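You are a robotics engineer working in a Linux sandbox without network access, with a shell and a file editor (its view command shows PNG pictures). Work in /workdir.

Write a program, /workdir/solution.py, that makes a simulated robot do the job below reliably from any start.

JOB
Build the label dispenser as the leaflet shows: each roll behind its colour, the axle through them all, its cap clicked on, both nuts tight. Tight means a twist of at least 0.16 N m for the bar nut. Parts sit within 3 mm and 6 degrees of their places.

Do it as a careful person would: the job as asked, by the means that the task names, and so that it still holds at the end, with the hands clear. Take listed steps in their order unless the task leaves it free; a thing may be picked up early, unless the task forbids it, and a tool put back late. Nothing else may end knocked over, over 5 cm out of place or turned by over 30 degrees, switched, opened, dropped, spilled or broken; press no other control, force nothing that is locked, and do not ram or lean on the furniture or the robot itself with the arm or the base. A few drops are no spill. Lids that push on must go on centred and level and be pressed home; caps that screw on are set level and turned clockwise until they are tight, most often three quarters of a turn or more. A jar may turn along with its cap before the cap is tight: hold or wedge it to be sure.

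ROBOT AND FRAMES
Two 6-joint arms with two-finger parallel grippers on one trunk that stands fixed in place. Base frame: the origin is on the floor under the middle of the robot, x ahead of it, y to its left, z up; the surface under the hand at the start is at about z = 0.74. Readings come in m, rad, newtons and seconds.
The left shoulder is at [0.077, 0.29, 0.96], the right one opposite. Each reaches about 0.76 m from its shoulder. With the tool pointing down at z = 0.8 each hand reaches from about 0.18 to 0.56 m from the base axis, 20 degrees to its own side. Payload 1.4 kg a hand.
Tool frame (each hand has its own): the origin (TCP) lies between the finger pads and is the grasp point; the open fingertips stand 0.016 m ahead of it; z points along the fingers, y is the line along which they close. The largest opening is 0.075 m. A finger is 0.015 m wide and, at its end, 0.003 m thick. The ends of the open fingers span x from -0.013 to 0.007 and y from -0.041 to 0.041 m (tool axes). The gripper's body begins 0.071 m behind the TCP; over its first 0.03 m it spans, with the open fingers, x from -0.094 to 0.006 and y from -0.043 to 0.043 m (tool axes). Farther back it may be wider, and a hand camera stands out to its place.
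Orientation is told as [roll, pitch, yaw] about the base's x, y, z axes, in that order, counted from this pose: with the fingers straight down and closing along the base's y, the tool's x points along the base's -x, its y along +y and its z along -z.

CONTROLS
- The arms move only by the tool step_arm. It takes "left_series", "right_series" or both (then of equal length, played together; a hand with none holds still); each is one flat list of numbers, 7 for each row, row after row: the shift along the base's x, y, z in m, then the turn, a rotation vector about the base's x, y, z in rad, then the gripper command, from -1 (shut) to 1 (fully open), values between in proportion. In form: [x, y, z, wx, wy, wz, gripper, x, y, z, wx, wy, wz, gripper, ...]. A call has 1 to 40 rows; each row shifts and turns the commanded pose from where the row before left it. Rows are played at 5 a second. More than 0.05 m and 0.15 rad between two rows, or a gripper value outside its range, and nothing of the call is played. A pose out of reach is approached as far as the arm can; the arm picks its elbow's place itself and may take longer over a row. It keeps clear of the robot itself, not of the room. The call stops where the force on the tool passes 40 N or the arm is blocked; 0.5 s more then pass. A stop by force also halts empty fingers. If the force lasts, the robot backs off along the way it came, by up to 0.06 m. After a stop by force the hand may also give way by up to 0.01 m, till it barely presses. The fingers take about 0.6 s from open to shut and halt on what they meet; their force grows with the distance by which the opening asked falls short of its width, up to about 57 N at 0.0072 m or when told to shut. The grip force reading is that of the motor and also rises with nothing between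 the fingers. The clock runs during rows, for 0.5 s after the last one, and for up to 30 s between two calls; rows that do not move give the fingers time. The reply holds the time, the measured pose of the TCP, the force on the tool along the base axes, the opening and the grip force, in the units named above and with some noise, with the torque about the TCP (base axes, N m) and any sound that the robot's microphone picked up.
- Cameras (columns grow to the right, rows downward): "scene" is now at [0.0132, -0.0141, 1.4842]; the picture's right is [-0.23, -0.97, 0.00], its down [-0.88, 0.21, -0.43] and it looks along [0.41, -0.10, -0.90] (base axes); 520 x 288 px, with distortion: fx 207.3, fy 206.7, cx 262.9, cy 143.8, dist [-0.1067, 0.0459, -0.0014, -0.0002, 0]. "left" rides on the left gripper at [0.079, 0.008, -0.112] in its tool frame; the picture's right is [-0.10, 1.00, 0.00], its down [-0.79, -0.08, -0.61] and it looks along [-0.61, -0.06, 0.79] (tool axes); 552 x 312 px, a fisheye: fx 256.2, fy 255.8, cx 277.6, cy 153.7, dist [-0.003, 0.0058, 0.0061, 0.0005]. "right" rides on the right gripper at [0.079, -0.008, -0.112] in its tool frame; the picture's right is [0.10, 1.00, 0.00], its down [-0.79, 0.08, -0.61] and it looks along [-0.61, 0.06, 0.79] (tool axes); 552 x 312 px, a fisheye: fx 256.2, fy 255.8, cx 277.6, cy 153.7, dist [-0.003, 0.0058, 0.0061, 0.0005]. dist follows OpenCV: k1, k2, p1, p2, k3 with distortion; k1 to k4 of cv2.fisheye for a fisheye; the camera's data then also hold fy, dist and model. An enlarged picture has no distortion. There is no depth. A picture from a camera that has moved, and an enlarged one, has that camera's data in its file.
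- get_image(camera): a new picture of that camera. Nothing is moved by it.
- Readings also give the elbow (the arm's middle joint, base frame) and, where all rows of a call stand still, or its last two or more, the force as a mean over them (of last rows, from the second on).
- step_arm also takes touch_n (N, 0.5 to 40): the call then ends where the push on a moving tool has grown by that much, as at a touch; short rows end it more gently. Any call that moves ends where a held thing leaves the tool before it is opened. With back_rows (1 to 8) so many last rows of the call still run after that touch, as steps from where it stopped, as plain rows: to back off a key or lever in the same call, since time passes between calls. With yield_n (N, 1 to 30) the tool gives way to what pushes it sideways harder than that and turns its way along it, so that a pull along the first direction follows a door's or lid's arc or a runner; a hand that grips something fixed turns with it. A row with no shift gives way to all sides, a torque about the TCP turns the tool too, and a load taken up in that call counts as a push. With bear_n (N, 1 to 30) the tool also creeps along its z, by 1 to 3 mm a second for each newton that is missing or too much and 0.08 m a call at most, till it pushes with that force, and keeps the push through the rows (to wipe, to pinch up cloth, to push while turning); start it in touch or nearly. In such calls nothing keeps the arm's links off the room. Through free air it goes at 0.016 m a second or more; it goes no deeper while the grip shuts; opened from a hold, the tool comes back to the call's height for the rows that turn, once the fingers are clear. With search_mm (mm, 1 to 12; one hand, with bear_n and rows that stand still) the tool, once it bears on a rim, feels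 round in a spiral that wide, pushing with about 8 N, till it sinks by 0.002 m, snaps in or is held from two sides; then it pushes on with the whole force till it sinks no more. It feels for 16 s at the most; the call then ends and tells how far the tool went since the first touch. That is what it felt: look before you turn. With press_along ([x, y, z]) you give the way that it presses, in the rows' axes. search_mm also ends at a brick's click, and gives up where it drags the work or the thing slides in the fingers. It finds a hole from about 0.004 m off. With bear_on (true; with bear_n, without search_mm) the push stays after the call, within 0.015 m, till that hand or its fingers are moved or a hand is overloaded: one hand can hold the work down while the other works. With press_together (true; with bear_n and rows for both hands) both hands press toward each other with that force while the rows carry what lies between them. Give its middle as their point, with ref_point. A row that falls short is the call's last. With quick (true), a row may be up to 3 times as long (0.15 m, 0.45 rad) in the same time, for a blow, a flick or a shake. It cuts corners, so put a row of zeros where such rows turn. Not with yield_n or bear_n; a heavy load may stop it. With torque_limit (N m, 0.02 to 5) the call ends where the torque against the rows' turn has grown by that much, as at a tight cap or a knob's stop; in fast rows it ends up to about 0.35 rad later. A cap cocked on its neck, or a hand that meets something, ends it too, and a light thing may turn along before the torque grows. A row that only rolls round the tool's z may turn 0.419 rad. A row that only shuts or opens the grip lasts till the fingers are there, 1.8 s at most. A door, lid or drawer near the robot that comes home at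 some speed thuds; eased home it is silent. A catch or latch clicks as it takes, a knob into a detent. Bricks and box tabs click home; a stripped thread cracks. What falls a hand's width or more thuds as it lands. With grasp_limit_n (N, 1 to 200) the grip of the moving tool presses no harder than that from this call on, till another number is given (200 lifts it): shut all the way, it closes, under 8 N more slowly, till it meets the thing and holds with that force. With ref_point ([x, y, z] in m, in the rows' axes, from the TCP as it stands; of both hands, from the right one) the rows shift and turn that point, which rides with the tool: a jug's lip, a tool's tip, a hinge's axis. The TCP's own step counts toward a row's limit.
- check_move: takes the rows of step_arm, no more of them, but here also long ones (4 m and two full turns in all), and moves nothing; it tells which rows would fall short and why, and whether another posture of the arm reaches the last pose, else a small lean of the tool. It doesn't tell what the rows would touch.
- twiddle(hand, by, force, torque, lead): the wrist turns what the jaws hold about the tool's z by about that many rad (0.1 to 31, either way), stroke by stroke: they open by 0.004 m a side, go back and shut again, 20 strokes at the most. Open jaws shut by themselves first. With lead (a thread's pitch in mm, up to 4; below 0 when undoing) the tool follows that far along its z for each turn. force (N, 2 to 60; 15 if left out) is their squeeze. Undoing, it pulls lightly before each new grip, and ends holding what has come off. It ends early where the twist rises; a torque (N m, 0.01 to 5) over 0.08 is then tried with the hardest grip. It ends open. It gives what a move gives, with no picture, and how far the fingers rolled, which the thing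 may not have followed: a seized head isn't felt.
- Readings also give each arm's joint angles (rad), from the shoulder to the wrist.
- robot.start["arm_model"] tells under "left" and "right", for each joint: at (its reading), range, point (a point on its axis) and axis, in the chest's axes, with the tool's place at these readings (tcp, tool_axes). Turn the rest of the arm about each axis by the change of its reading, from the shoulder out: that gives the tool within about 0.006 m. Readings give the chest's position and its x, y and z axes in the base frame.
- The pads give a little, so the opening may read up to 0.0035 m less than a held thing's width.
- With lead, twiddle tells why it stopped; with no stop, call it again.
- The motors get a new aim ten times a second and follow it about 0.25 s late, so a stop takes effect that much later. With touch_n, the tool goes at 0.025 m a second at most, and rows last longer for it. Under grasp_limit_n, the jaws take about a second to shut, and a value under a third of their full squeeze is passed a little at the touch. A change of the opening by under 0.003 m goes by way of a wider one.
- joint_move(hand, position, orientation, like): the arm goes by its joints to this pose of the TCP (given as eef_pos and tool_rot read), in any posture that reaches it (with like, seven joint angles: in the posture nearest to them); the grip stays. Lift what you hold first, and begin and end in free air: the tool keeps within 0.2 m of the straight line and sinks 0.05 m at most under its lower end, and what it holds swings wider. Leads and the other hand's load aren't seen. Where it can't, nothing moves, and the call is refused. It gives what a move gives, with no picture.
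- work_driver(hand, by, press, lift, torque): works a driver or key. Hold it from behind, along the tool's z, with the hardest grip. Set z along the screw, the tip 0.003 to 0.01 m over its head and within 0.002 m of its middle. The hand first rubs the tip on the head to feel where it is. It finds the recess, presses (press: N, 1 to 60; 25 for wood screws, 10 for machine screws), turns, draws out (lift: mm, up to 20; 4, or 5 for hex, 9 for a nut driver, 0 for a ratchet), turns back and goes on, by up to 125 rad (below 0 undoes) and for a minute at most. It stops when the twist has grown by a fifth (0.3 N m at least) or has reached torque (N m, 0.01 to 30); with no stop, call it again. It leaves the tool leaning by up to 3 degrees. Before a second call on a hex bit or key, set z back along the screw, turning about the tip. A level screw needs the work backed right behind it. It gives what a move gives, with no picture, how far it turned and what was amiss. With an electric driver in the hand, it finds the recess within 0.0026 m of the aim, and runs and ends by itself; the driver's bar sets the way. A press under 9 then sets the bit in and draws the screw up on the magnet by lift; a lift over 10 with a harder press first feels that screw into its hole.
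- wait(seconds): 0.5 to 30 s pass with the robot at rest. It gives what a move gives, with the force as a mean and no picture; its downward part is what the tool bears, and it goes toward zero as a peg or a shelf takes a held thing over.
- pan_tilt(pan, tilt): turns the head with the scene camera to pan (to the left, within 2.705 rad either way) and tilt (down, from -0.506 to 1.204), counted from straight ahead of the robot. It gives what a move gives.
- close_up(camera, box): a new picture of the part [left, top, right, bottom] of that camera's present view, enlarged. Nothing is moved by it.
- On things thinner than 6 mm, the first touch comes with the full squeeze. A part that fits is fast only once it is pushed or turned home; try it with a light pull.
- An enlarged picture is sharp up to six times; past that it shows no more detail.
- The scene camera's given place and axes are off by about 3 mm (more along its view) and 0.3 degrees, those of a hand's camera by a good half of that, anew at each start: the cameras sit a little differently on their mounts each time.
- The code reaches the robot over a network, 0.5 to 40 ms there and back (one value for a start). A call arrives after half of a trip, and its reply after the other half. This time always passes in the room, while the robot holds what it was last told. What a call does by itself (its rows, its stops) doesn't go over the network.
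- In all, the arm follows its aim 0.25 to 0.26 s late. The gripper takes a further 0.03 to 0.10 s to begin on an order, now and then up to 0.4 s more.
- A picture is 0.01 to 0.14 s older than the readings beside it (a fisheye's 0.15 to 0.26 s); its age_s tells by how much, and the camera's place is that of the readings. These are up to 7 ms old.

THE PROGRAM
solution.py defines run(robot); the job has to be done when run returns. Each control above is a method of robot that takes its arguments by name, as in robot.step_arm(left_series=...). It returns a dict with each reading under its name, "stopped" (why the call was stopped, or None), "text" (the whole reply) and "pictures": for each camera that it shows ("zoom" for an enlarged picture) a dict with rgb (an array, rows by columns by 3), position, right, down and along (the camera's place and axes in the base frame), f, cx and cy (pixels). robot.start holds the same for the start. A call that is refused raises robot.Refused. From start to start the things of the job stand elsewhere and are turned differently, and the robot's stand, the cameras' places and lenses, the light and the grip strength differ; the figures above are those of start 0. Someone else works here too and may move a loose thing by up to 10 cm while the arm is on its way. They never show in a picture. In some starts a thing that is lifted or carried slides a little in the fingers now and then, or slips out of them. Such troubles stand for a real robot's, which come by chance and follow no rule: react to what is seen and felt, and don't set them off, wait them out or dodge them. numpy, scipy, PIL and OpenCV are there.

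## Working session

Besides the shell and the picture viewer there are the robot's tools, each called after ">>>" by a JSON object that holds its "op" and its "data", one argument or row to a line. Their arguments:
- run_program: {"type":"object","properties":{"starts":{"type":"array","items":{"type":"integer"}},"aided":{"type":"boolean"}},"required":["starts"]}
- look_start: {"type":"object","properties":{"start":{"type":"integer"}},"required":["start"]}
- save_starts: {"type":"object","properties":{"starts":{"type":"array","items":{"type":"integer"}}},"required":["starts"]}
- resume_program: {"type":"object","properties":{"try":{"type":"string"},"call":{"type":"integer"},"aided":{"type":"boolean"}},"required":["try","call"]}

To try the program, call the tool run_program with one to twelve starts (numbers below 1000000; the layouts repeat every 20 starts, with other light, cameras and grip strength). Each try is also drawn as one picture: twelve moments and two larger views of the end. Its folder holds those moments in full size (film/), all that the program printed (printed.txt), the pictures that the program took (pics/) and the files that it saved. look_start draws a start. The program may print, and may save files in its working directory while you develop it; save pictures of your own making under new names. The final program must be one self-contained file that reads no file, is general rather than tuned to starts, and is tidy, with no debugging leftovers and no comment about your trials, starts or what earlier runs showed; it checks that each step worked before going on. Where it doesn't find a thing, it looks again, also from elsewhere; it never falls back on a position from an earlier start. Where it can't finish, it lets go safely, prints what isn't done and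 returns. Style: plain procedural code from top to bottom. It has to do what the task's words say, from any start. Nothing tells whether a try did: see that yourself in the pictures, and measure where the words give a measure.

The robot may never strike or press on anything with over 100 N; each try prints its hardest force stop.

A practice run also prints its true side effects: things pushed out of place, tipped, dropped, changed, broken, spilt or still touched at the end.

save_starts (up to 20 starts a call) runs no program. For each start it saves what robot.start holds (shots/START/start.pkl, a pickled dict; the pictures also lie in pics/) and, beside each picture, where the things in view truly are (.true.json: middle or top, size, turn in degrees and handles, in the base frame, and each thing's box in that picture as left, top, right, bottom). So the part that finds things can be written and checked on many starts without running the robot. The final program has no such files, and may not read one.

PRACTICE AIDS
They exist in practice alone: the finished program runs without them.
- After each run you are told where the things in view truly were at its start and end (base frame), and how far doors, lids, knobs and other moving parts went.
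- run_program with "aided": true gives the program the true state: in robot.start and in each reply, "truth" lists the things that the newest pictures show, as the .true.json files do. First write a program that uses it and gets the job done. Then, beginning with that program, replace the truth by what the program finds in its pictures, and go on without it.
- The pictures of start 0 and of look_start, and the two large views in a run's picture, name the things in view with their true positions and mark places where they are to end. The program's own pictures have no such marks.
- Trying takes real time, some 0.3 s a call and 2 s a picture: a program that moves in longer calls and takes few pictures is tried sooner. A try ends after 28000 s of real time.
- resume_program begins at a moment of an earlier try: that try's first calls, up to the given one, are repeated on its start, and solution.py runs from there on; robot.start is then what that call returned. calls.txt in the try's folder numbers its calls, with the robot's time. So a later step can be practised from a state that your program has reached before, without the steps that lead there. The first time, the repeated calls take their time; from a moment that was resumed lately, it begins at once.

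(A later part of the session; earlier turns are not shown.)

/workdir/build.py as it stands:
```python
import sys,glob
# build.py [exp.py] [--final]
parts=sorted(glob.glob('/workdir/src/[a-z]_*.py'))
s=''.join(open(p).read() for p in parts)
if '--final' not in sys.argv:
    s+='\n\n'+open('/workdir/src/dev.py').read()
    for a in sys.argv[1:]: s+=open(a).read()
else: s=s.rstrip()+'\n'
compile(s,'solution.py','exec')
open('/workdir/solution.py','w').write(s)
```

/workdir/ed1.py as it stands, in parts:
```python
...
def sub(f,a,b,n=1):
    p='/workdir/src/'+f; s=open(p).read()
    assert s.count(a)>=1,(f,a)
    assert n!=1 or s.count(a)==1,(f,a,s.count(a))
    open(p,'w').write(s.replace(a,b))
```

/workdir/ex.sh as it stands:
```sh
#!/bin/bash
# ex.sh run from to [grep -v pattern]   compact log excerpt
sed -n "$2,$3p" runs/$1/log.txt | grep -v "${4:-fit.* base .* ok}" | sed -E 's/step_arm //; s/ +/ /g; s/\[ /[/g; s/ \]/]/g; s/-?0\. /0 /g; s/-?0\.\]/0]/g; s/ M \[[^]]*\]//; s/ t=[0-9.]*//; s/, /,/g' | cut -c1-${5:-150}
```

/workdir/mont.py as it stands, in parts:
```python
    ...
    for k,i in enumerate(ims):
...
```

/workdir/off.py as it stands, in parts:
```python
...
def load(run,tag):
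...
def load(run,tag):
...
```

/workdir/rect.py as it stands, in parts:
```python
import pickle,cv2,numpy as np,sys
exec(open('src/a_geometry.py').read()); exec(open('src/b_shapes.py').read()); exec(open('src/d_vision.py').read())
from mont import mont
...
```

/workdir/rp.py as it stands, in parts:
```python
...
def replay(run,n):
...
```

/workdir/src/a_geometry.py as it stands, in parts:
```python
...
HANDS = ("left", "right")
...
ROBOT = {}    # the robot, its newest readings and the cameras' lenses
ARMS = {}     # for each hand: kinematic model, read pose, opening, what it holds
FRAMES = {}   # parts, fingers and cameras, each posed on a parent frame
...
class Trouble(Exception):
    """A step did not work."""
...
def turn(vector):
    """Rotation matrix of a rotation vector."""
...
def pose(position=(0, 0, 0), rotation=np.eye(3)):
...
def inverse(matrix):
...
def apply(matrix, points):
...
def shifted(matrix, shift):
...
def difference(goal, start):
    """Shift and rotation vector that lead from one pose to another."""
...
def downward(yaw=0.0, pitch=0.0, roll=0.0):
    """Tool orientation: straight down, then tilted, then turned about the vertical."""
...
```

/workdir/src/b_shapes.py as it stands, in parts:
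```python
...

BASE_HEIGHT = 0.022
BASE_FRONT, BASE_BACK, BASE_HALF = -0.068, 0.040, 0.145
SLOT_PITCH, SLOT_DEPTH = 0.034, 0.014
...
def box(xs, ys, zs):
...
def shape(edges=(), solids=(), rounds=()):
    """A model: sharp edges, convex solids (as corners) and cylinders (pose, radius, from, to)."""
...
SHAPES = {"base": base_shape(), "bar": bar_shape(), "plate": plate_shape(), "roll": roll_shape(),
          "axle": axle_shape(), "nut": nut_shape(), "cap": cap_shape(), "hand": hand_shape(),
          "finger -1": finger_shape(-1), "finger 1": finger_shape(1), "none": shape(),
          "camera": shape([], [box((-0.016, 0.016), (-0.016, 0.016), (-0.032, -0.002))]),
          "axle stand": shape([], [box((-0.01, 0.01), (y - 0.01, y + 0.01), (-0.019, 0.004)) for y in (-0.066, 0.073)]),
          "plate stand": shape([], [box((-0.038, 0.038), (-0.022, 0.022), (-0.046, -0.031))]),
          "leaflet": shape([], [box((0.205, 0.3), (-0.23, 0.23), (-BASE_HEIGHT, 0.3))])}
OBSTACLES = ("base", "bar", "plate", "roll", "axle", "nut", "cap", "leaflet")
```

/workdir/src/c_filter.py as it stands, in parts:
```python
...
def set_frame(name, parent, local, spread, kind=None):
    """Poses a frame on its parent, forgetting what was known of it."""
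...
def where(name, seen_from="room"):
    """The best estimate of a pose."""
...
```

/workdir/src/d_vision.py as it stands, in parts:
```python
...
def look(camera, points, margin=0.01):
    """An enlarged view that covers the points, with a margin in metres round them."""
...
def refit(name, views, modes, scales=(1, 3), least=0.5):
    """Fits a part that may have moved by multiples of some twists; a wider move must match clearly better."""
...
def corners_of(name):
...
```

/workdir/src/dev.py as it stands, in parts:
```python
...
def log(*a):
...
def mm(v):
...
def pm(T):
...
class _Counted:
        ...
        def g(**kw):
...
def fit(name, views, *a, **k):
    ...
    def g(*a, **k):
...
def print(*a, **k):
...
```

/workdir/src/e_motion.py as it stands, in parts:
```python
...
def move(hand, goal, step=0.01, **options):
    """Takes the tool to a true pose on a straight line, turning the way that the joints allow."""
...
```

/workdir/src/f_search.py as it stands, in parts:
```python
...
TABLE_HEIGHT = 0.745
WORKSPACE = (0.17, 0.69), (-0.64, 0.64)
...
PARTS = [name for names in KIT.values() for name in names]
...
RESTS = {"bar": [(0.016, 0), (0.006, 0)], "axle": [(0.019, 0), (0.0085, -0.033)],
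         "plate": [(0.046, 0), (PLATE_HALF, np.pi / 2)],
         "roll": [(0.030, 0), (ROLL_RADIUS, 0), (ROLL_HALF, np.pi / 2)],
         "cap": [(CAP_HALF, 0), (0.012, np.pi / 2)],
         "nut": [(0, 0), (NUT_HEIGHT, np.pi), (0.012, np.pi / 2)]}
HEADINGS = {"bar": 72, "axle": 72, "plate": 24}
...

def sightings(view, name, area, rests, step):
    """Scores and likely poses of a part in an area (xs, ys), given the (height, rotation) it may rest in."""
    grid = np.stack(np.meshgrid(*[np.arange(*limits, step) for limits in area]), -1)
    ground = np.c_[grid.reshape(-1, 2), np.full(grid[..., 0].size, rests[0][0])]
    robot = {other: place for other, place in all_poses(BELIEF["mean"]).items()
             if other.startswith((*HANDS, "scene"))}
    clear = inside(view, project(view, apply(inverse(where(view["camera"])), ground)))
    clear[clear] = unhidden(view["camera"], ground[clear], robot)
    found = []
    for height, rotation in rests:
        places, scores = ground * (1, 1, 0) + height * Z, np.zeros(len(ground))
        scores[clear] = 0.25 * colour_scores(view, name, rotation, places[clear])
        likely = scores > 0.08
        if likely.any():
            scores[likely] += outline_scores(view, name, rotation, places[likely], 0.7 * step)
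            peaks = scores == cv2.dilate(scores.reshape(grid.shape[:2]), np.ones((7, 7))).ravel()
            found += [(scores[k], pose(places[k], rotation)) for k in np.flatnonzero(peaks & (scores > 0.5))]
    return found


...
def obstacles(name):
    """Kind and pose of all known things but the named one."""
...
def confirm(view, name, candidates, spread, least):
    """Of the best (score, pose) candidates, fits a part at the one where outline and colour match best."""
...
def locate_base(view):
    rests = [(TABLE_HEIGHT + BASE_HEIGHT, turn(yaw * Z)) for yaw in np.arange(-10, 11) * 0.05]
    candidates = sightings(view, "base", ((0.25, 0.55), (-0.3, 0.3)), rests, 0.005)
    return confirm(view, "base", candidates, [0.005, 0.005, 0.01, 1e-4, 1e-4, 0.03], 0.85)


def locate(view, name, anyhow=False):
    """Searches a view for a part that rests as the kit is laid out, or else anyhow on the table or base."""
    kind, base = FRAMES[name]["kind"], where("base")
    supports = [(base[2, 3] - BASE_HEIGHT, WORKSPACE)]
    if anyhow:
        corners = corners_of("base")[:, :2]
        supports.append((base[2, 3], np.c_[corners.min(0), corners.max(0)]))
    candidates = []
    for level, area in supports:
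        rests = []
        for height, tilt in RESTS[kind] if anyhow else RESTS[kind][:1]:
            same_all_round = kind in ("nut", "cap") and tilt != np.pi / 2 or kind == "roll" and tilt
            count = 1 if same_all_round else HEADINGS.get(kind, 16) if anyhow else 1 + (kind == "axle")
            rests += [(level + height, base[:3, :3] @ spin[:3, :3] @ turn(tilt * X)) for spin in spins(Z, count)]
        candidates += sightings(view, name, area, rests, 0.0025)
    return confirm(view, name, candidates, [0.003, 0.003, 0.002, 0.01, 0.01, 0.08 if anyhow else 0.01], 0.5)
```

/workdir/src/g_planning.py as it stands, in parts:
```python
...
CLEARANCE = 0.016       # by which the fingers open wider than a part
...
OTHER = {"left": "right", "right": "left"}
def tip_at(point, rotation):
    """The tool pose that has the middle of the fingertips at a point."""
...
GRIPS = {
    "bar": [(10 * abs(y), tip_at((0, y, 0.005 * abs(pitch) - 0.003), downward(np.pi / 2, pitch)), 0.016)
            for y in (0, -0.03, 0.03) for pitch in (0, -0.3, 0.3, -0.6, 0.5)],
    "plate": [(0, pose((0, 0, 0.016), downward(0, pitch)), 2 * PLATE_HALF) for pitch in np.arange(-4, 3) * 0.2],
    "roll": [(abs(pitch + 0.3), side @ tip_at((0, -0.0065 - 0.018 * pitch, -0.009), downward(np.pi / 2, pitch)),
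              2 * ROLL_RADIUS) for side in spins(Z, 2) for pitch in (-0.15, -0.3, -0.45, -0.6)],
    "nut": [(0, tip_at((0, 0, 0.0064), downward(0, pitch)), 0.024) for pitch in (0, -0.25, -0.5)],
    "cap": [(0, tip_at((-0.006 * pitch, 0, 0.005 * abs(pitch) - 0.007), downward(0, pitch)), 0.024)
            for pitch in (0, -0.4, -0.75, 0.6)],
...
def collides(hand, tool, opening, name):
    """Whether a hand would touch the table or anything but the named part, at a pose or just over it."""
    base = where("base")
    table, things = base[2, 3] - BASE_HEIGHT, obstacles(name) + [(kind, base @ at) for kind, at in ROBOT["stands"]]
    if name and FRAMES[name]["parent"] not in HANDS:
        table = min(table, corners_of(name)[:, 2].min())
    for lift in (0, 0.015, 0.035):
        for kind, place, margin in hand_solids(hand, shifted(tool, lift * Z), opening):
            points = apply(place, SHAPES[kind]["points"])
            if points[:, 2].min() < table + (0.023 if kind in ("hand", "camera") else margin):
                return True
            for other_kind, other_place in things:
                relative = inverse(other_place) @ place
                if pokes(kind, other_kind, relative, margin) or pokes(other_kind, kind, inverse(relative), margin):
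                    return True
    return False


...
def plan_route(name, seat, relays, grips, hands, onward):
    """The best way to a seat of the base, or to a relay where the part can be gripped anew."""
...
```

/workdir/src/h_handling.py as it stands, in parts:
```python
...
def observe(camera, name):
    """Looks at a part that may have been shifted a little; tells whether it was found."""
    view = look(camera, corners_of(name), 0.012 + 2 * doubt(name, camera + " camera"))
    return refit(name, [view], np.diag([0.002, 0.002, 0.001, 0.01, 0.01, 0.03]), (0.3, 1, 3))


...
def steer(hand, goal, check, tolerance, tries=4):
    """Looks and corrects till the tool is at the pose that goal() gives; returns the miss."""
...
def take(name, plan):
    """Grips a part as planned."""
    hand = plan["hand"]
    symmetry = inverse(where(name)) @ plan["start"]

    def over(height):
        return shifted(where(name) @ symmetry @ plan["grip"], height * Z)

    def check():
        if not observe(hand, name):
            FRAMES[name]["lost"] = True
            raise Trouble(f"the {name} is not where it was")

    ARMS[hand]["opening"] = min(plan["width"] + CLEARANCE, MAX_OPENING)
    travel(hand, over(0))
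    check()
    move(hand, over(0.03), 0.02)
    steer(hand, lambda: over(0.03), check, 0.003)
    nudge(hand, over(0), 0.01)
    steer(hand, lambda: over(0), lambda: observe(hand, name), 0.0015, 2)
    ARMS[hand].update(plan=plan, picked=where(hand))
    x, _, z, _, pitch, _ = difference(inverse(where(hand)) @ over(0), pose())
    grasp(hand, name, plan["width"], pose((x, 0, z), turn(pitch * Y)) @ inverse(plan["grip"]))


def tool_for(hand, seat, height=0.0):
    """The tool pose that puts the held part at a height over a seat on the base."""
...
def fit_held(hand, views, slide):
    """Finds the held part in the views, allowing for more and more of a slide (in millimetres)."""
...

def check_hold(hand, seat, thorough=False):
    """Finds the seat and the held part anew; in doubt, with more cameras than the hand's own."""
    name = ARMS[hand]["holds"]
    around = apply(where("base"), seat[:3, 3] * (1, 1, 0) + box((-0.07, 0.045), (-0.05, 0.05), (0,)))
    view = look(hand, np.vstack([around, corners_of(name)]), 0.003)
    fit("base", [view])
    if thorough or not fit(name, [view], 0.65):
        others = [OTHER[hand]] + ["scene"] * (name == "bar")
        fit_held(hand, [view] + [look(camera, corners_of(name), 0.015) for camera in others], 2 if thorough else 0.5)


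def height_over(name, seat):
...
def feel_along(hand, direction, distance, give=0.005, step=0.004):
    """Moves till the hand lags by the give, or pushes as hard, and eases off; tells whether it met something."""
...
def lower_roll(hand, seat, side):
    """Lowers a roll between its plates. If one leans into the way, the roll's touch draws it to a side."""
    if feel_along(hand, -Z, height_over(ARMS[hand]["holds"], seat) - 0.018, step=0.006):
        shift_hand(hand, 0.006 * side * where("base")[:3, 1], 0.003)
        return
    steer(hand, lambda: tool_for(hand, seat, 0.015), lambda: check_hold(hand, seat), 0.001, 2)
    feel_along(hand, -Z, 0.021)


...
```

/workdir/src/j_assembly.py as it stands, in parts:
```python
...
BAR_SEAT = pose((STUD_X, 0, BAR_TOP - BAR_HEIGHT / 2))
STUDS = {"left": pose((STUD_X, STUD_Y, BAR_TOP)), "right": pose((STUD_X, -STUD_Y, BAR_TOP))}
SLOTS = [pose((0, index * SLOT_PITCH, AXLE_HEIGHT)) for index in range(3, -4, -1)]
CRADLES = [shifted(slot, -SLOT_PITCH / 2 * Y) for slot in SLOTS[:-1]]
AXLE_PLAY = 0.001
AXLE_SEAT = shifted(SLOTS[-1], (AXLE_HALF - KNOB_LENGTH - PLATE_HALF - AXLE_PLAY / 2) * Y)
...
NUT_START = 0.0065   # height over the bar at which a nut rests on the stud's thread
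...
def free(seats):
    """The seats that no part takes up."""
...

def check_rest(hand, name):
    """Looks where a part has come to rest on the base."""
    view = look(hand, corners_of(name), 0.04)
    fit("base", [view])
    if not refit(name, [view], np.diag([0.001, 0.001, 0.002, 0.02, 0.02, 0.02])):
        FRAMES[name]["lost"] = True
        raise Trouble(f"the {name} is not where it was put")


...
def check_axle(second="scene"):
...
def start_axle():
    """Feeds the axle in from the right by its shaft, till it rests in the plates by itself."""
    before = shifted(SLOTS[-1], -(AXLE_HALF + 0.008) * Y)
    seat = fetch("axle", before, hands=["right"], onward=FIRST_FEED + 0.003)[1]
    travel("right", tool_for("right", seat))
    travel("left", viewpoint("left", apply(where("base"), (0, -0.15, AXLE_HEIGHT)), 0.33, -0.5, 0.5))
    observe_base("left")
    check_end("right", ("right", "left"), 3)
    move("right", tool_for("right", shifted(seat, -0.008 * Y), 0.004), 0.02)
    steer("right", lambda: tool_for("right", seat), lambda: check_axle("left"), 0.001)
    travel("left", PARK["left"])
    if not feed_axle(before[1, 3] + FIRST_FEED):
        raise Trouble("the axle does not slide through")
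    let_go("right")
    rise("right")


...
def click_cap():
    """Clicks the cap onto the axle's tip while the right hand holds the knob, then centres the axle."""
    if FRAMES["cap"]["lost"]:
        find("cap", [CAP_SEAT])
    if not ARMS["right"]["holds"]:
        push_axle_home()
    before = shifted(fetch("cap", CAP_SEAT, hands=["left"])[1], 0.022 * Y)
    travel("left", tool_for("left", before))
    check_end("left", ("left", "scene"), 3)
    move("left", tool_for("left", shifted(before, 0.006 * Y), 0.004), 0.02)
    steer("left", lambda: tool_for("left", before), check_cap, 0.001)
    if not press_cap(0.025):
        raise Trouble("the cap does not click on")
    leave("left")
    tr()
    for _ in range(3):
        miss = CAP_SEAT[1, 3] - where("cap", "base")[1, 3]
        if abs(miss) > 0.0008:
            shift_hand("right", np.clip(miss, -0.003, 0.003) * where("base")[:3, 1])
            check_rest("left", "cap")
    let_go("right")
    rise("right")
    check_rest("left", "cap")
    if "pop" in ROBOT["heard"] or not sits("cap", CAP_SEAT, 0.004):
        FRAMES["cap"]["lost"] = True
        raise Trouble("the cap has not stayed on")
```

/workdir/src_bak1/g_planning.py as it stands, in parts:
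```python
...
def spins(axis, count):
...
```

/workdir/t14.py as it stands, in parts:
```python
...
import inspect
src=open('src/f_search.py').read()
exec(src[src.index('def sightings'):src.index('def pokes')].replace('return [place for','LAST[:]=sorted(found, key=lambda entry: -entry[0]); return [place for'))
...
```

View /workdir/tmp/m.png

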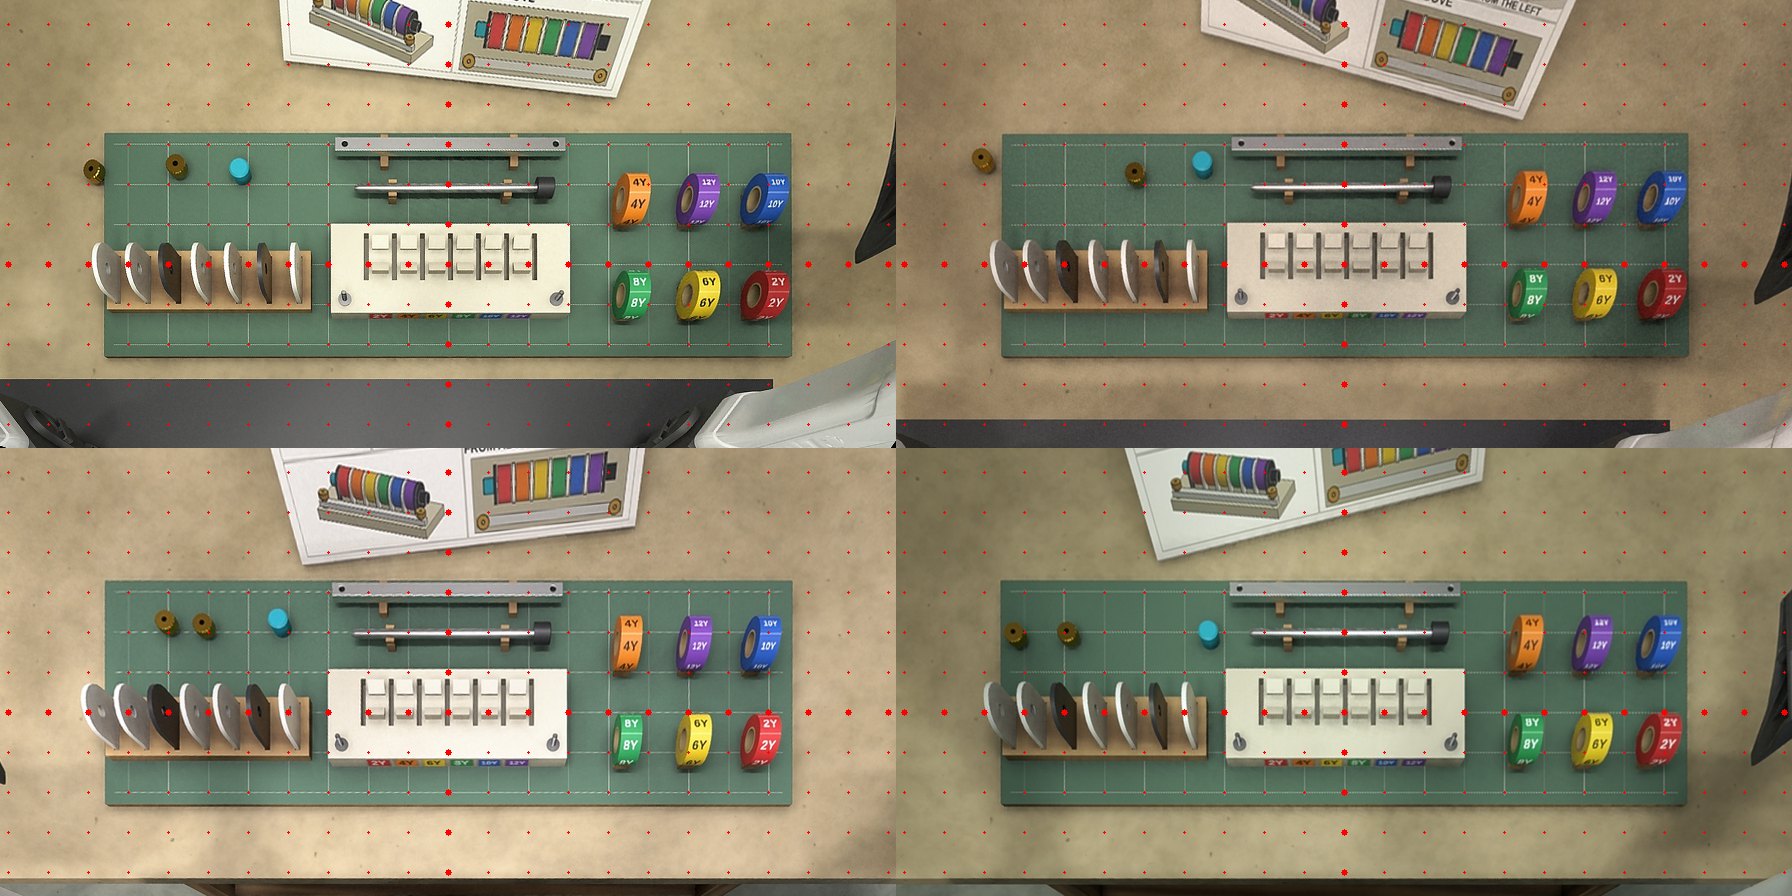

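```bash
cd /workdir && cat > slides.py <<'E'
import re,sys,glob
import numpy as np
for run in sorted(sum([glob.glob(f'runs/{a}*') for a in sys.argv[1:]],[])):
    try: L=open(run+'/log.txt').read().split('\n')
    except: continue
    held=False; out=[]; n=0
    for i,l in enumerate(L):
        if "'grasp_limit_n': 200" in l: held=True; n+=1
        if l.startswith('>> leave') or l.startswith('STROKE') or l.startswith('>> take'): held=False
        m=re.match(r"\s+fit(\d+) (.*?) (\[.*?\]) ok .*moved \[(.*)\]",l)
        if held and m and m[2]!='base':
            v=np.array(m[4].split(),float)
            if np.linalg.norm(v[:3])>2.5 or np.linalg.norm(v[3:5])>4: out.append(f"{m[2]}@{i}:{np.linalg.norm(v[:3]):.0f}mm/{np.linalg.norm(v[3:]):.0f}")
        if 'slipped' in l or 'left the' in l: out.append('SLIP@%d'%i)
    seen={}; 
    for o in out: seen.setdefault(o.split('@')[0],o)
    print(run[5:],n,list(seen.values()))
E
python slides.py 02[234]; cat runs/024_start49/printed.txt | tail -3
```

```text
022_start20 18 ['nut 2@623:4mm/1', 'divider 5@1209:4mm/1', 'divider 3@1262:7mm/3', 'roll 4@1733:4mm/6']
022_start26 9 ['nut 1@263:5mm/2', 'divider 2@1016:3mm/1']
022_start28 2 ['bar@198:6mm/1']
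022_start35 19 ['nut 1@260:3mm/1', 'roll 1@1191:3mm/0', 'axle@1832:8mm/0']
023_start20 20 ['bar@201:3mm/0', 'nut 1@264:7mm/1', 'end plate 1@811:5mm/2', 'divider 3@1063:3mm/0', 'divider 5@1118:3mm/0', 'divider 4@1172:6mm/2', 'roll 4@1275:2mm/5', 'axle@1818:3mm/1']
023_start26 22 ['axle@1834:3mm/0', 'cap@1983:3mm/1']
023_start28 24 ['bar@192:6mm/1', 'divider 5@1122:3mm/1', 'roll 4@1301:2mm/5', 'axle@2167:3mm/0']
023_start35 26 ['nut 1@262:3mm/1', 'divider 4@988:4mm/0', 'roll 6@1410:3mm/0', 'axle@1769:3mm/1']
024_start41 2 ['bar@191:5mm/1']
024_start42 22 ['bar@200:4mm/1', 'nut 1@478:3mm/1', 'roll 6@1450:3mm/4', 'roll 5@1684:5mm/1', 'axle@1908:9mm/4']
024_start44 20 ['nut 1@268:3mm/1', 'nut 2@484:3mm/1', 'end plate 1@742:3mm/1', 'end plate 2@815:4mm/0', 'roll 4@1252:2mm/5', 'roll 6@1512:2mm/4', 'roll 5@1689:7mm/0']
024_start47 23 ['roll 4@1298:4mm/7', 'axle@1964:12mm/6']
024_start49 20 ['bar@173:4mm/1', 'axle@1800:9mm/5', 'cap@1846:1mm/5']
024_start51 6 []
024_start54 22 ['roll 4@1185:3mm/5']
024_start55 21 ['nut 2@249:3mm/1', 'axle@1838:7mm/4']
The dispenser is built.
```

```bash
cd /workdir && for a in "44 3" "55 4" "42 5"; do set -- $a; n=$(grep -n "sits roll $2 True" runs/024_start$1/log.txt | head -1 | cut -d: -f1); echo == $a; ./ex.sh 024_start$1 $((n-27)) $((n-5)) "fit" | cut -c1-110; done
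```

```text
== 44 3
 at [-1.61 0.44 16.96 0.09 0.05 0.12]
#695 right n=2 d=[1.59 -0.42 -1.95 -0.09 -0.05 -0.12] p [0.4266,0.0138,0.8242] F [-3.8,-2.3,-0.2] gap 0.0528 
 at [-2.06 0.06 13.98 -0.05 0.23 0.1]
#697 right n=2 d=[2.02 -0.06 1.02 0.05 -0.23 -0.1] p [0.4286,0.0136,0.8241] F [-3.6,-1.6,-0.5] gap 0.0528 
 at [-1.04 0.9 13.41 0.17 -0.01 0.11]
 steer -> 1.35
>> feel_along right . 0.021
#699 right n=3 d=[-0.03 0.02 -4. 0 0 0] p [0.4295,0.0148,0.8221] F [-0.9,-0.9,2.1] gap 0.0528 
#700 right n=3 d=[-0.03 0.02 -4. 0 0 0] p [0.4295,0.0146,0.8185] F [-0.3,0.2,1.9] gap 0.0528 
#701 right n=3 d=[-0.03 0.02 -4. 0 0 0] p [0.4293,0.0143,0.8143] F [-1.1,0.4,1.5] gap 0.0528 
#702 right n=3 d=[-0.03 0.02 -4. 0 0 0] p [0.4295,0.0147,0.8102] F [1.2,0.8,4.0] gap 0.0528 
#703 right n=3 d=[-0.03 0.02 -4. 0 0 0] p [0.4296,0.0144,0.8093] F [2.0,1.6,8.5] gap 0.0528 
#704 right n=3 d=[-0.03 0.02 -4. 0 0 0] p [0.4293,0.0143,0.8085] F [3.1,2.2,12.5] gap 0.0528 
#705 right n=2 d=[0.04 -0.03 6.38 0 0 0] p [0.4297,0.0146,0.8098] F [-7.1,-4.5,3.3] gap 0.0528 
 feel_along -> True
 at [0.31 2.45 -0.29 0.49 -0.14 0.1]
>> leave right
== 55 4
 at [1.45 -2.83 13.31 -0.17 0.04 -0.19]
#579 right n=2 d=[-1.43 2.81 1.67 0.17 -0.04 0.19] p [0.4289,0.0364,0.8268] F [-1.1,-1.6,-0.6] gap 0.0531 
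 at [0.87 -0.21 14.51 -0.03 -0.13 0.06]
 steer -> 0.89
>> feel_along right . 0.021
#581 right n=3 d=[0 0.06 -4. 0 0 0] p [0.4292,0.0364,0.8256] F [-0.9,-0.1,1.8] gap 0.0531 
#582 right n=3 d=[0 0.06 -4. 0 0 0] p [0.4292,0.0366,0.8205] F [0.0,-0.9,2.2] gap 0.0531 
#583 right n=3 d=[0 0.06 -4. 0 0 0] p [0.4287,0.0368,0.8168] F [0.0,-0.7,0.8] gap 0.0531 
#584 right n=3 d=[0 0.06 -4. 0 0 0] p [0.4287,0.0369,0.8135] F [-0.2,0.5,2.0] gap 0.0531 
#585 right n=3 d=[0 0.06 -4. 0 0 0] p [0.4291,0.0369,0.8113] F [-2.1,-0.3,7.0] gap 0.0531 
#586 right n=3 d=[0 0.06 -4. 0 0 0] p [0.4291,0.0368,0.8103] F [-1.8,-0.8,13.0] gap 0.0531 
#587 right n=2 d=[0 -0.07 4.96 0 0 0] p [0.4292,0.0374,0.8115] F [-4.6,-4.3,5.3] gap 0.0531 
 feel_along -> True
 at [0.24 2.38 0.48 1.57 -0.67 0.68]
>> leave right
== 42 5
 at [-0.43 -1.4 14.77 -0.09 0.04 0.15]
#849 right n=2 d=[0.41 1.39 0.23 0.09 -0.04 -0.15] p [0.3317,-0.1005,0.8221] F [-2.0,-0.8,0.7] gap 0.0528 
 at [1.51 1.14 14.88 0.1 -0.11 -0.17]
 steer -> 1.86
>> feel_along right . 0.021
#851 right n=3 d=[-0.03 0.02 -4. 0 0 0] p [0.3314,-0.1003,0.8182] F [0.1,0.4,1.8] gap 0.0528 
#852 right n=3 d=[-0.03 0.02 -4. 0 0 0] p [0.3319,-0.0997,0.8147] F [0.2,-0.2,2.3] gap 0.0528 
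#853 right n=3 d=[-0.03 0.02 -4. 0 0 0] p [0.3313,-0.1007,0.8107] F [-0.8,-1.0,1.9] gap 0.0528 
#854 right n=3 d=[-0.03 0.02 -4. 0 0 0] p [0.3308,-0.1005,0.8078] F [-2.0,-1.4,3.9] gap 0.0528 
#855 right n=3 d=[-0.03 0.02 -4. 0 0 0] p [0.3305,-0.1009,0.8065] F [-1.1,-1.7,12.6] gap 0.0528 
#856 right n=2 d=[0.02 -0.02 3.17 0 0 0] p [0.3307,-0.101,0.8068] F [-4.5,-2.3,7.4] gap 0.0528 
 feel_along -> True
 at [0.2 2.01 0.97 2.69 0.44 -0.35]
>> leave right
```

```bash
cd /workdir && cp -r src src_bak5 && cat > e5.py <<'E'
from ed1 import sub
sub('src/b_shapes.py','''BASE_HEIGHT = 0.022
''','''BOARD_HEIGHT = 0.009
BOARD_FRONT, BOARD_BACK, BOARD_HALF = -0.113, 0.163, 0.428
BASE_HEIGHT = 0.022
''')
sub('src/b_shapes.py','''          "axle stand": shape([], [box((-0.01, 0.01), (y - 0.01, y + 0.01), (-0.019, 0.004)) for y in (-0.066, 0.073)]),
''','''          "axle stand": shape([], [box((-0.01, 0.01), ys, (-0.019, 0.004)) for ys in ((-0.076, -0.056), (0.063, 0.083))]),
''') if 0 else None
sub('src/b_shapes.py','''          "leaflet": shape(''','''          "board": shape([], [box((BOARD_FRONT - 0.003, BOARD_BACK + 0.003), (-BOARD_HALF - 0.003, BOARD_HALF + 0.003),
                                  (-BASE_HEIGHT - 2 * BOARD_HEIGHT, -BASE_HEIGHT))]),
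          "leaflet": shape(''')
sub('src/g_planning.py','''    table, things = base[2, 3] - BASE_HEIGHT, obstacles(name) + [(kind, base @ at) for kind, at in ROBOT["stands"]]
    if name and FRAMES[name]["parent"] not in HANDS:
        table = min(table, corners_of(name)[:, 2].min())
''','''    table, things = base[2, 3] - BASE_HEIGHT, obstacles(name) + [(kind, base @ at) for kind, at in ROBOT["stands"]]
    if name and FRAMES[name]["parent"] not in HANDS:
        lowest = corners_of(name)[:, 2].min()
        things += [("board", base)] * int(lowest < table - BOARD_HEIGHT / 2)
        table = min(table, lowest)
''')
sub('src/g_planning.py','''    "nut": [(0, tip_at((0, 0, 0.0064), downward(0, pitch)), 0.024) for pitch in (0, -0.25, -0.5)],
''','''    "nut": [(cost, tip_at((0, 0, height), downward(0, pitch)), 0.024)
            for cost, height in ((0, 0.0064), (1.5, 0.0115)) for pitch in (0, -0.25, -0.5)],
''')
sub('src/f_search.py','''def sightings(view, name, area, rests, step):
    """Scores and likely poses of a part in an area (xs, ys), given the (height, rotation) it may rest in."""
    grid = np.stack(np.meshgrid(*[np.arange(*limits, step) for limits in area]), -1)
    ground = np.c_[grid.reshape(-1, 2), np.full(grid[..., 0].size, rests[0][0])]
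''','''def support(points):
    """The height of the base, the board or the table under points of the room."""
    x, y, _ = apply(inverse(where("base")), points).T
    off_base = (x < BASE_FRONT) | (x > BASE_BACK) | (np.abs(y) > BASE_HALF)
    off_board = (x < BOARD_FRONT) | (x > BOARD_BACK) | (np.abs(y) > BOARD_HALF)
    return where("base")[2, 3] - BASE_HEIGHT * off_base - BOARD_HEIGHT * off_board


def sightings(view, name, area, rests, step):
    """Scores and likely poses of a part in an area (xs, ys), given the (height, rotation) it may rest in."""
    grid = np.stack(np.meshgrid(*[np.arange(*limits, step) for limits in area], 0), -1)
    ground = grid.reshape(-1, 3)
    ground[:, 2] = TABLE_HEIGHT if name == "base" else support(ground)
''')
sub('src/f_search.py','''        places, scores = ground * (1, 1, 0) + height * Z, np.zeros(len(ground))
''','''        places, scores = ground + height * Z, np.zeros(len(ground))
''')
sub('src/f_search.py','''    rests = [(TABLE_HEIGHT + BASE_HEIGHT, turn(yaw * Z)) for yaw''','''    rests = [(BASE_HEIGHT, turn(yaw * Z)) for yaw''')
s=open('src/f_search.py').read()
i=s.index('def locate(view')
s=s[:i]+'''def locate(view, name, anyhow=False):
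    """Searches a view for a part that rests as the kit is laid out, or else anyhow and anywhere."""
    kind, base, rests = FRAMES[name]["kind"], where("base"), []
    for height, tilt in RESTS[kind] if anyhow else RESTS[kind][:1]:
        same_all_round = kind in ("nut", "cap") and tilt != np.pi / 2 or kind == "roll" and tilt
        count = 1 if same_all_round else HEADINGS.get(kind, 16) if anyhow else 1 + (kind == "axle")
        rests += [(height, base[:3, :3] @ spin[:3, :3] @ turn(tilt * X)) for spin in spins(Z, count)]
    board = apply(base, SHAPES["board"]["points"])[:, :2]
    area = WORKSPACE if anyhow or kind in ("nut", "cap") else np.c_[board.min(0), board.max(0)]
    candidates = sightings(view, name, area, rests, 0.0025)
    return confirm(view, name, candidates, [0.003, 0.003, 0.002, 0.01, 0.01, 0.08 if anyhow else 0.01], 0.5)
'''
open('src/f_search.py','w').write(s)
sub('src/h_handling.py','''    return refit(name, [view], np.diag([0.002, 0.002, 0.001, 0.01, 0.01, 0.03]), (0.3, 1, 3))
''','''    tilt = 0.06 if FRAMES[name]["kind"] in ("nut", "cap") else 0.01
    return refit(name, [view], np.diag([0.002, 0.002, 0.001, tilt, tilt, 0.03]), (0.3, 1, 3))
''')
sub('src/h_handling.py','''    check()
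    move(hand, over(0.03), 0.02)
''','''    check()
    if "end" in plan and collides(hand, over(0), plan["width"] + CLEARANCE / 2, name):
        raise Trouble(f"the {name} needs another grip")
    move(hand, over(0.03), 0.02)
''')
sub('src/h_handling.py','''def check_hold(hand, seat, thorough=False):''','''def side_views(hand, name):
    """Views of a part from the cameras that watch a hand set it down."""
    return [look(camera, corners_of(name), 0.015) for camera in [OTHER[hand]] + ["scene"] * (name == "bar")]


def check_hold(hand, seat, thorough=False):''')
sub('src/h_handling.py','''        others = [OTHER[hand]] + ["scene"] * (name == "bar")
        fit_held(hand, [view] + [look(camera, corners_of(name), 0.015) for camera in others], 2 if thorough else 0.5)
''','''        fit_held(hand, [view] + side_views(hand, name), 2 if thorough else 0.5)
''')
sub('src/h_handling.py','''    steer(hand, lambda: tool_for(hand, seat, 0.015), lambda: check_hold(hand, seat), 0.001, 2)
    feel_along(hand, -Z, 0.021)
''','''    steer(hand, lambda: tool_for(hand, seat, 0.015), lambda: check_hold(hand, seat), 0.0015, 2)
    if not feel_along(hand, -Z, height_over(ARMS[hand]["holds"], seat) - 0.002):
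        steer(hand, lambda: tool_for(hand, seat, 0.0012), lambda: check_hold(hand, seat), 0.0009)
''')
sub('src/j_assembly.py','''def check_rest(hand, name):
    """Looks where a part has come to rest on the base."""
    view = look(hand, corners_of(name), 0.04)
    fit("base", [view])
    if not refit(name, [view], np.diag''','''def check_rest(hand, name):
    """Looks where a part has come to rest on the base."""
    views = [look(hand, corners_of(name), 0.04)]
    fit("base", views)
    views += side_views(hand, name) if name != "cap" else []
    if not refit(name, views, np.diag''')
sub('src/j_assembly.py','''CRADLES = [shifted(slot, -SLOT_PITCH / 2 * Y) for slot in SLOTS[:-1]]
''','''AXLE_DRAG = 0.0005   # by which the axle takes the rolls along
CRADLES = [shifted(slot, -(SLOT_PITCH / 2 + AXLE_DRAG) * Y) for slot in SLOTS[:-1]]
''')
sub('src/j_assembly.py','''check_cap, 0.001)''','''check_cap, 0.001, 8)''')
sub('src/j_assembly.py','''lambda: check_axle("left"), 0.001)''','''lambda: check_axle("left"), 0.001, 8)''')
E
python e5.py && OMP_NUM_THREADS=1 python t24.py 024_start41 024_start47 024_start44 023_start28 2>&1 | tail; cat t26.py
```

```text
# planning sweep: t26.py seed0 seed1 kinds
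exec(open('off.py').read())
LAY={(0.332,-0.1),(0.332,-0.05),(0.332,0),(0.332,-0.15),(0.382,-0.05),(0.382,-0.1),(0.382,-0.15),(0.382,0),(0.432,-0.1),(0.432,-0.05),(0.432,0),(0.432,0.05)}
kinds=sys.argv[3].split(',')
if len(sys.argv)>4: exec(sys.argv[4])
for seed in range(int(sys.argv[1]),int(sys.argv[2])):
  for W in sorted(LAY):
    rng=np.random.default_rng([seed,int(W[0]*1e3),int(W[1]*1e3)+500])
    load('023_start35','s0')
    rel={n:where(n,'base') for n in PARTS}
    for a in ARMS.values():
        BELIEF['mean'][a['offset']]=rng.normal(size=6)*JOINT_OFFSET; BELIEF['mean'][a['shoulder']]=rng.normal(size=6)*SHOULDER_ERROR
    set_frame('base','room',pose((*W,0.771)),np.zeros(6))
    for grp in (ROLLS,END_PLATES+DIVIDERS):
        ps=[rel[n] for n in grp]
        for n,k in zip(grp,rng.permutation(len(grp))): rel[n]=ps[k]
    rel['cap'][:2,3]=rng.uniform(0.08,0.12),rng.uniform(0.15,0.28)
    for n in NUTS:
        while True:
            p=np.array([rng.uniform(0.08,0.22),rng.uniform(0.27,0.46)])
            if min(np.linalg.norm(p-rel[m][:2,3]) for m in ('cap',NUTS[0]) if m!=n)>0.06 and np.hypot(p[0]+W[0]-0.077,p[1]+W[1]-0.29)<0.56: break
        rel[n][:2,3]=p
    for n in PARTS: set_frame(n,'base',rel[n],np.zeros(6))
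    ROBOT['stands']=[(FRAMES[n]['kind']+' stand',rel[n]) for n in DIVIDERS+END_PLATES+['axle']]
    out=[];t0=time.time()
    for st in steps():
        fn=st[1].__name__
        if fn=='put_in': name,seat=st[2:4]; relays=st[4] if len(st)>4 else (); kw=(GRIPS[FRAMES[name]['kind']],HANDS,0.0)
        elif fn=='screw_on':
            name,hand=st[2:]; stud=STUDS[hand]; seat=shifted(stud,NUT_START*Z); relays=[shifted(stud,(y-stud[1,3])*Y) for y in (0,0.04,-0.04,0.08,-0.08)]; kw=(GRIPS['nut'][:1],[hand],0.0)
        elif fn=='push_axle_home': name='axle'; seat=shifted(SLOTS[-1],-(AXLE_HALF+0.008)*Y); relays=(); kw=(GRIPS['axle'],['right'],FIRST_FEED+0.003)
        else: name='cap'; seat=CAP_SEAT; relays=(); kw=(GRIPS['cap'],['left'],0.0)
        if FRAMES[name]['kind'] in kinds or 'all' in kinds:
            s=name[0]+name[-1]+':'
            try:
                for _ in range(3):
                    p=plan_route(name,seat,free(relays),*kw)
                    s+=f"{p['hand'][0]}{p['cost']:.1f}"
                    if 'relay' not in p: break
                    set_frame(name,'base',p['end'],np.zeros(6)); s+='>'
                else: s+='LOOP!!'
            except Trouble: s+='FAIL!!(%.0f,%.0f)'%tuple(where(name,'base')[:2,3]*1e3)
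            def gi(p,k): return [i for i,g in enumerate(GRIPS[k]) if g[1] is p['grip']]
            if name=='axle' and 'FAIL' not in s:
                s+=str(gi(p,'axle')); now=shifted(seat,FIRST_FEED*Y); set_frame('axle','base',now,np.zeros(6))
                try:
                    p=plan_route('axle',now,(),GRIPS['knob'],['right'],AXLE_SEAT[1,3]-now[1,3]); t=where('base')@p['end']@p['grip']
                    s+=f" knob{p['cost']:.1f}{gi(p,'knob')} room {room_for('right',[t]):.2f} {room_for('right',[shifted(t,(AXLE_SEAT[1,3]-now[1,3])*Y)]):.2f} tilt {angle_between(t[:3,2],-Z):.2f}"
                except Trouble: s+=' knobFAIL!!'
            if name.startswith('nut'): s+='/%d'%sum(reading_for(hand,over_stud(hand,yaw,0))[2]>0.2 for yaw in np.arange(3,-3,-0.13))
            out.append(s)
        set_frame(name,'base',AXLE_SEAT if name=='axle' else seat,np.zeros(6))
    print(seed,W,' '.join(out),f'{time.time()-t0:.0f}s',flush=True)Traceback (most recent call last):
  File "/workdir/e5.py", line 2, in <module>
    sub('src/b_shapes.py','''BASE_HEIGHT = 0.022
    ~~~^^^^^^^^^^^^^^^^^^^^^^^^^^^^^^^^^^^^^^^^^
    ''','''BOARD_HEIGHT = 0.009
    ^^^^^^^^^^^^^^^^^^^^^^^^^^^
    BOARD_FRONT, BOARD_BACK, BOARD_HALF = -0.113, 0.163, 0.428
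    ^^^^^^^^^^^^^^^^^^^^^^^^^^^^^^^^^^^^^^^^^^^^^^^^^^^^^^^^^^
    BASE_HEIGHT = 0.022
    ^^^^^^^^^^^^^^^^^^^
    ''')
    ^^^^
  File "/workdir/ed1.py", line 3, in sub
    p='/workdir/src/'+f; s=open(p).read()
                           ~~~~^^^
FileNotFoundError: [Errno 2] No such file or directory: '/workdir/src/src/b_shapes.py'
```

```bash
cd /workdir && cat > ed1.py <<'E'
def sub(f,a,b):
    p='/workdir/src/'+f.removeprefix('src/'); s=open(p).read()
    assert s.count(a)==1,(f,s.count(a),a[:60])
    open(p,'w').write(s.replace(a,b))
E
python e5.py && OMP_NUM_THREADS=1 python t24.py 024_start41 024_start47 024_start44 023_start28 2>&1 | tail
cat > t34.py <<'E'
# nut planning near the board's edge + tilted nut fit
exec(open('rp.py').read().split("if __name__")[0]) if 0 else exec(open('off.py').read())
for W in ((0.332,-0.1),(0.382,-0.1),(0.432,0.0),(0.432,0.05),(0.332,-0.15)):
    load('023_start35','s0'); rel={n:where(n,'base') for n in PARTS}
    set_frame('base','room',pose((*W,0.771)),np.zeros(6))
    for n in PARTS: set_frame(n,'base',rel[n],np.zeros(6))
    set_frame('bar','base',BAR_SEAT,np.zeros(6))
    out=[]
    for p,tilt in (((0.110,0.438,-0.0295),-0.22),((0.1226,0.446,-0.031),0),((0.043,0.457,-0.031),0),((0.043,0.441,-0.031),0),((0.219,0.458,-0.031),0),((0.176,0.35,-0.031),0),((0.11,0.426,-0.022),0)):
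        s=''
        for hand in HANDS:
            set_frame('nut 2','base',pose(p,turn(tilt*X)),np.zeros(6))
            stud=STUDS[hand]; relays=[shifted(stud,(y-stud[1,3])*Y) for y in (0,0.04,-0.04,0.08,-0.08)]
            try:
                q=plan_route('nut 2',shifted(stud,NUT_START*Z),free(relays),GRIPS['nut'][:1],[hand],0.0)
                s+=f"{q['cost']:.1f}{'r'*('relay' in q)}{[i for i,g in enumerate(GRIPS['nut']) if g[1] is q['grip']]}"
            except Trouble: s+='FAIL '
        out.append(s)
    print(W,' | '.join(out))
E
OMP_NUM_THREADS=1 python t34.py; sed -n 1,30p rp.py
```

```text
024_start41 base True 1.00 | br 0.76 | r1 0.83 | r2 0.93 | r3 0.92 | r4 0.83 | r5 0.84 | r6 0.86 | cp 0.90 | n1 0.97 | n2 FAIL(10) 0.56 | d1 0.91 | d2 0.92 | d3 0.81 | d4 0.76 | d5 0.78 | e1 0.89 | e2 0.78 | ae 1.00 13.6s
024_start47 base True 0.99 | br 0.82 | r1 0.80 | r2 0.88 | r3 0.87 | r4 0.76 | r5 0.83 | r6 0.79 | cp 0.92 | n1 FAIL(12) 0.92 | n2 0.92 | d1 0.88 | d2 0.86 | d3 0.81 | d4 0.83 | d5 0.74 | e1 0.88 | e2 FAIL(36) 0.75 | ae 0.94 14.2s
024_start44 base True 0.99 | br 0.82 | r1 0.79 | r2 0.99 | r3 0.92 | r4 0.91 | r5 0.90 | r6 0.91 | cp 0.95 | n1 0.97 | n2 FAIL(11) 0.93 | d1 0.90 | d2 0.84 | d3 0.79 | d4 0.75 | d5 0.76 | e1 0.74 | e2 0.70 | ae 0.81 14.4s
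023_start28 base True 0.98 | br 0.85 | r1 0.87 | r2 0.95 | r3 0.90 | r4 0.78 | r5 0.89 | r6 0.84 | cp 0.89 | n1 0.98 | n2 FAIL(10) 0.94 | d1 0.88 | d2 0.84 | d3 0.78 | d4 0.78 | d5 0.79 | e1 0.83 | e2 0.74 | ae 0.95 13.2s
# replay of dumped fits:  rp.py run cols scale fitno...
exec(open('/workdir/off.py').read())
def replay(run,n):
    name,a,vs,arms,frames,mean,used,cov=pickle.load(open(f'/workdir/runs/{run}/dump/f{n}.pkl','rb'))
    ARMS.clear(); ARMS.update(arms); FRAMES.clear(); FRAMES.update(frames)
    C=np.zeros((len(mean),len(mean))); C[np.ix_(used,used)]=cov
    BELIEF.update(mean=mean,cov=C); ROBOT['random']=np.random.default_rng(0)
    views=[asview({**v,'rgb':cv2.imread(f"/workdir/runs/{run}/dump/v{v['id']}.png")[...,::-1].copy()}) for v in vs]
    return name,views,a
if __name__=='__main__' and len(sys.argv)>4 and sys.argv[0].endswith('rp.py'):
    ims=[];labs=[]
    for spec in sys.argv[4:]:
        run,n=(spec.split('/') if '/' in spec else (sys.argv[1],spec))
        name,views,a=replay(run,int(n))
        b=where(name); s=fit(name,views,0.0)
        print(n,name,round(s,2),FRAMES[name].get('match'),mm(difference(where(name),b)))
        for v in views:
            base=(np.clip((v['rgb'][...,::-1]/255.)**0.6,0,1)*255).astype(np.uint8)
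            if os.environ.get('MAT'): base[v['mat']]=base[v['mat']]//2+np.array([100,0,100],np.uint8)
            im,_=draw(v,name,np.ascontiguousarray(base)); ims.append(im); labs.append(f'{n} {s:.2f}')
    mont(ims,int(sys.argv[2]),'/workdir/tmp/m.png',float(sys.argv[3]),labs)Traceback (most recent call last):
  File "/workdir/t34.py", line 15, in <module>
    q=plan_route('nut 2',shifted(stud,NUT_START*Z),free(relays),GRIPS['nut'][:1],[hand],0.0)
  File "<string>", line 116, in plan_route
  File "<string>", line 104, in plan_carry
  File "<string>", line 96, in hold_at
  File "<string>", line 81, in easiest
  File "<string>", line 96, in <lambda>
  File "<string>", line 48, in collides
KeyError: 'stands'
```

```bash
cd /workdir && sed -i "s/^    out=\[\]/    out=[]; ROBOT['stands']=[(FRAMES[n]['kind']+' stand',rel[n]) for n in DIVIDERS+END_PLATES+['axle']]/" t34.py && OMP_NUM_THREADS=1 python t34.py
cat > t35.py <<'E'
exec(open('/workdir/rp.py').read())
for run,n in (('024_start41',235),('024_start47',232),('024_start47',235),('024_start54',625)):
    name,views,a=replay(run,n)
    before=where(name); tilt=0.06
    ok=refit(name,views,np.diag([0.002,0.002,0.001,tilt,tilt,0.03]),(0.3,1,3))
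    print(run,n,ok,FRAMES[name]['match'],mm(difference(where(name),before)),pm(where(name,'base')))
E
OMP_NUM_THREADS=1 python t35.py
```

```text
(0.332, -0.1) 0.3[0]0.3r[1] | 0.4[0]0.7r[1] | 0.1[0]0.2r[1] | 0.5[0]0.8r[1] | 1.1[0]0.3r[1] | 0.8[0]0.2r[1] | 0.1[0]0.2r[1]
(0.382, -0.1) 0.8[0]0.5r[1] | 0.7[0]0.7r[2] | 0.3[0]0.4r[1] | 0.6[0]1.0r[1] | 0.6r[2]0.6r[2] | 0.4r[1]0.6r[1] | 0.6[0]0.4r[1]
(0.432, 0.0) 1.0r[1]1.1r[1] | 1.4[0]1.0r[2] | 0.5[0]0.2r[1] | 0.6[0]0.7r[1] | FAIL FAIL  | 0.6r[2]0.6r[2] | 1.2[0]0.4r[1]
(0.432, 0.05) 1.8r[2]1.9r[2] | 1.2r[2]1.3r[2] | 0.6[0]0.2r[1] | 0.8[0]0.7r[1] | FAIL FAIL  | 0.6r[2]0.6r[2] | 1.3[0]0.6r[2]
(0.332, -0.15) 0.4[0]0.9r[1] | 0.5[0]0.7r[2] | 0.3[0]0.7r[2] | 0.6[0]1.2r[2] | 1.2[0]0.7r[2] | 1.1[0]0.7r[2] | 0.3[0]0.7r[2]
024_start41 235 True {'share': np.float64(0.6875), 'count': 96, 'surprise': np.float64(1.660679039624928)} [  2.03   0.5   -2.25 -12.47   0.29  -0.03] [113.61 438.7  -26.38 -12.76   0.35  -0.1 ]
024_start47 232 True {'share': np.float64(0.696969696969697), 'count': 99, 'surprise': np.float64(2.1958040111572426)} [ 3.57  2.58 -4.71 -0.29  0.13 -0.02] [127.45 449.02 -28.09  -0.43   0.13  -0.03]
024_start47 235 True {'share': np.float64(0.696969696969697), 'count': 99, 'surprise': np.float64(0.5693813869023906)} [ 0.76  0.39 -0.67  0.01  0.    0.01] [128.21 449.46 -28.99  -0.28   0.03  -0.02]
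024_start54 625 True {'share': np.float64(0.6732673267326733), 'count': 101, 'surprise': np.float64(0.26626170273887456)} [ 0.52 -0.13 -0.3  -0.03 -0.6  -0.  ] [ 90.   167.23 -12.52  -0.05  -0.98   0.03]
```

```bash
cd /workdir && python - <<'E'
from ed1 import sub
sub('g_planning.py','''for pitch in (0, -0.25, -0.5)],''','''for pitch in (0, -0.25, -0.5, -0.75)],''')
E
OMP_NUM_THREADS=1 python t34.py | sed -n 3,4p; python build.py && python -c "import solution" && rm -f log.txt; df -h /workdir | tail -1; du -sh runs
```

```text
(0.432, 0.0) 1.0r[1]1.1r[1] | 1.4[0]1.0r[2] | 0.5[0]0.2r[1] | 0.6[0]0.7r[1] | 1.3r[3]1.3r[3] | 0.6r[2]0.6r[2] | 1.2[0]0.4r[1]
(0.432, 0.05) 1.8r[2]1.9r[2] | 1.2r[2]1.3r[2] | 0.6[0]0.2r[1] | 0.8[0]0.7r[1] | 1.4r[3]1.4r[3] | 0.6r[2]0.6r[2] | 1.3[0]0.6r[2]
/dev/vda        252G  7.4G   74G  10% /
5.8G	runs
```

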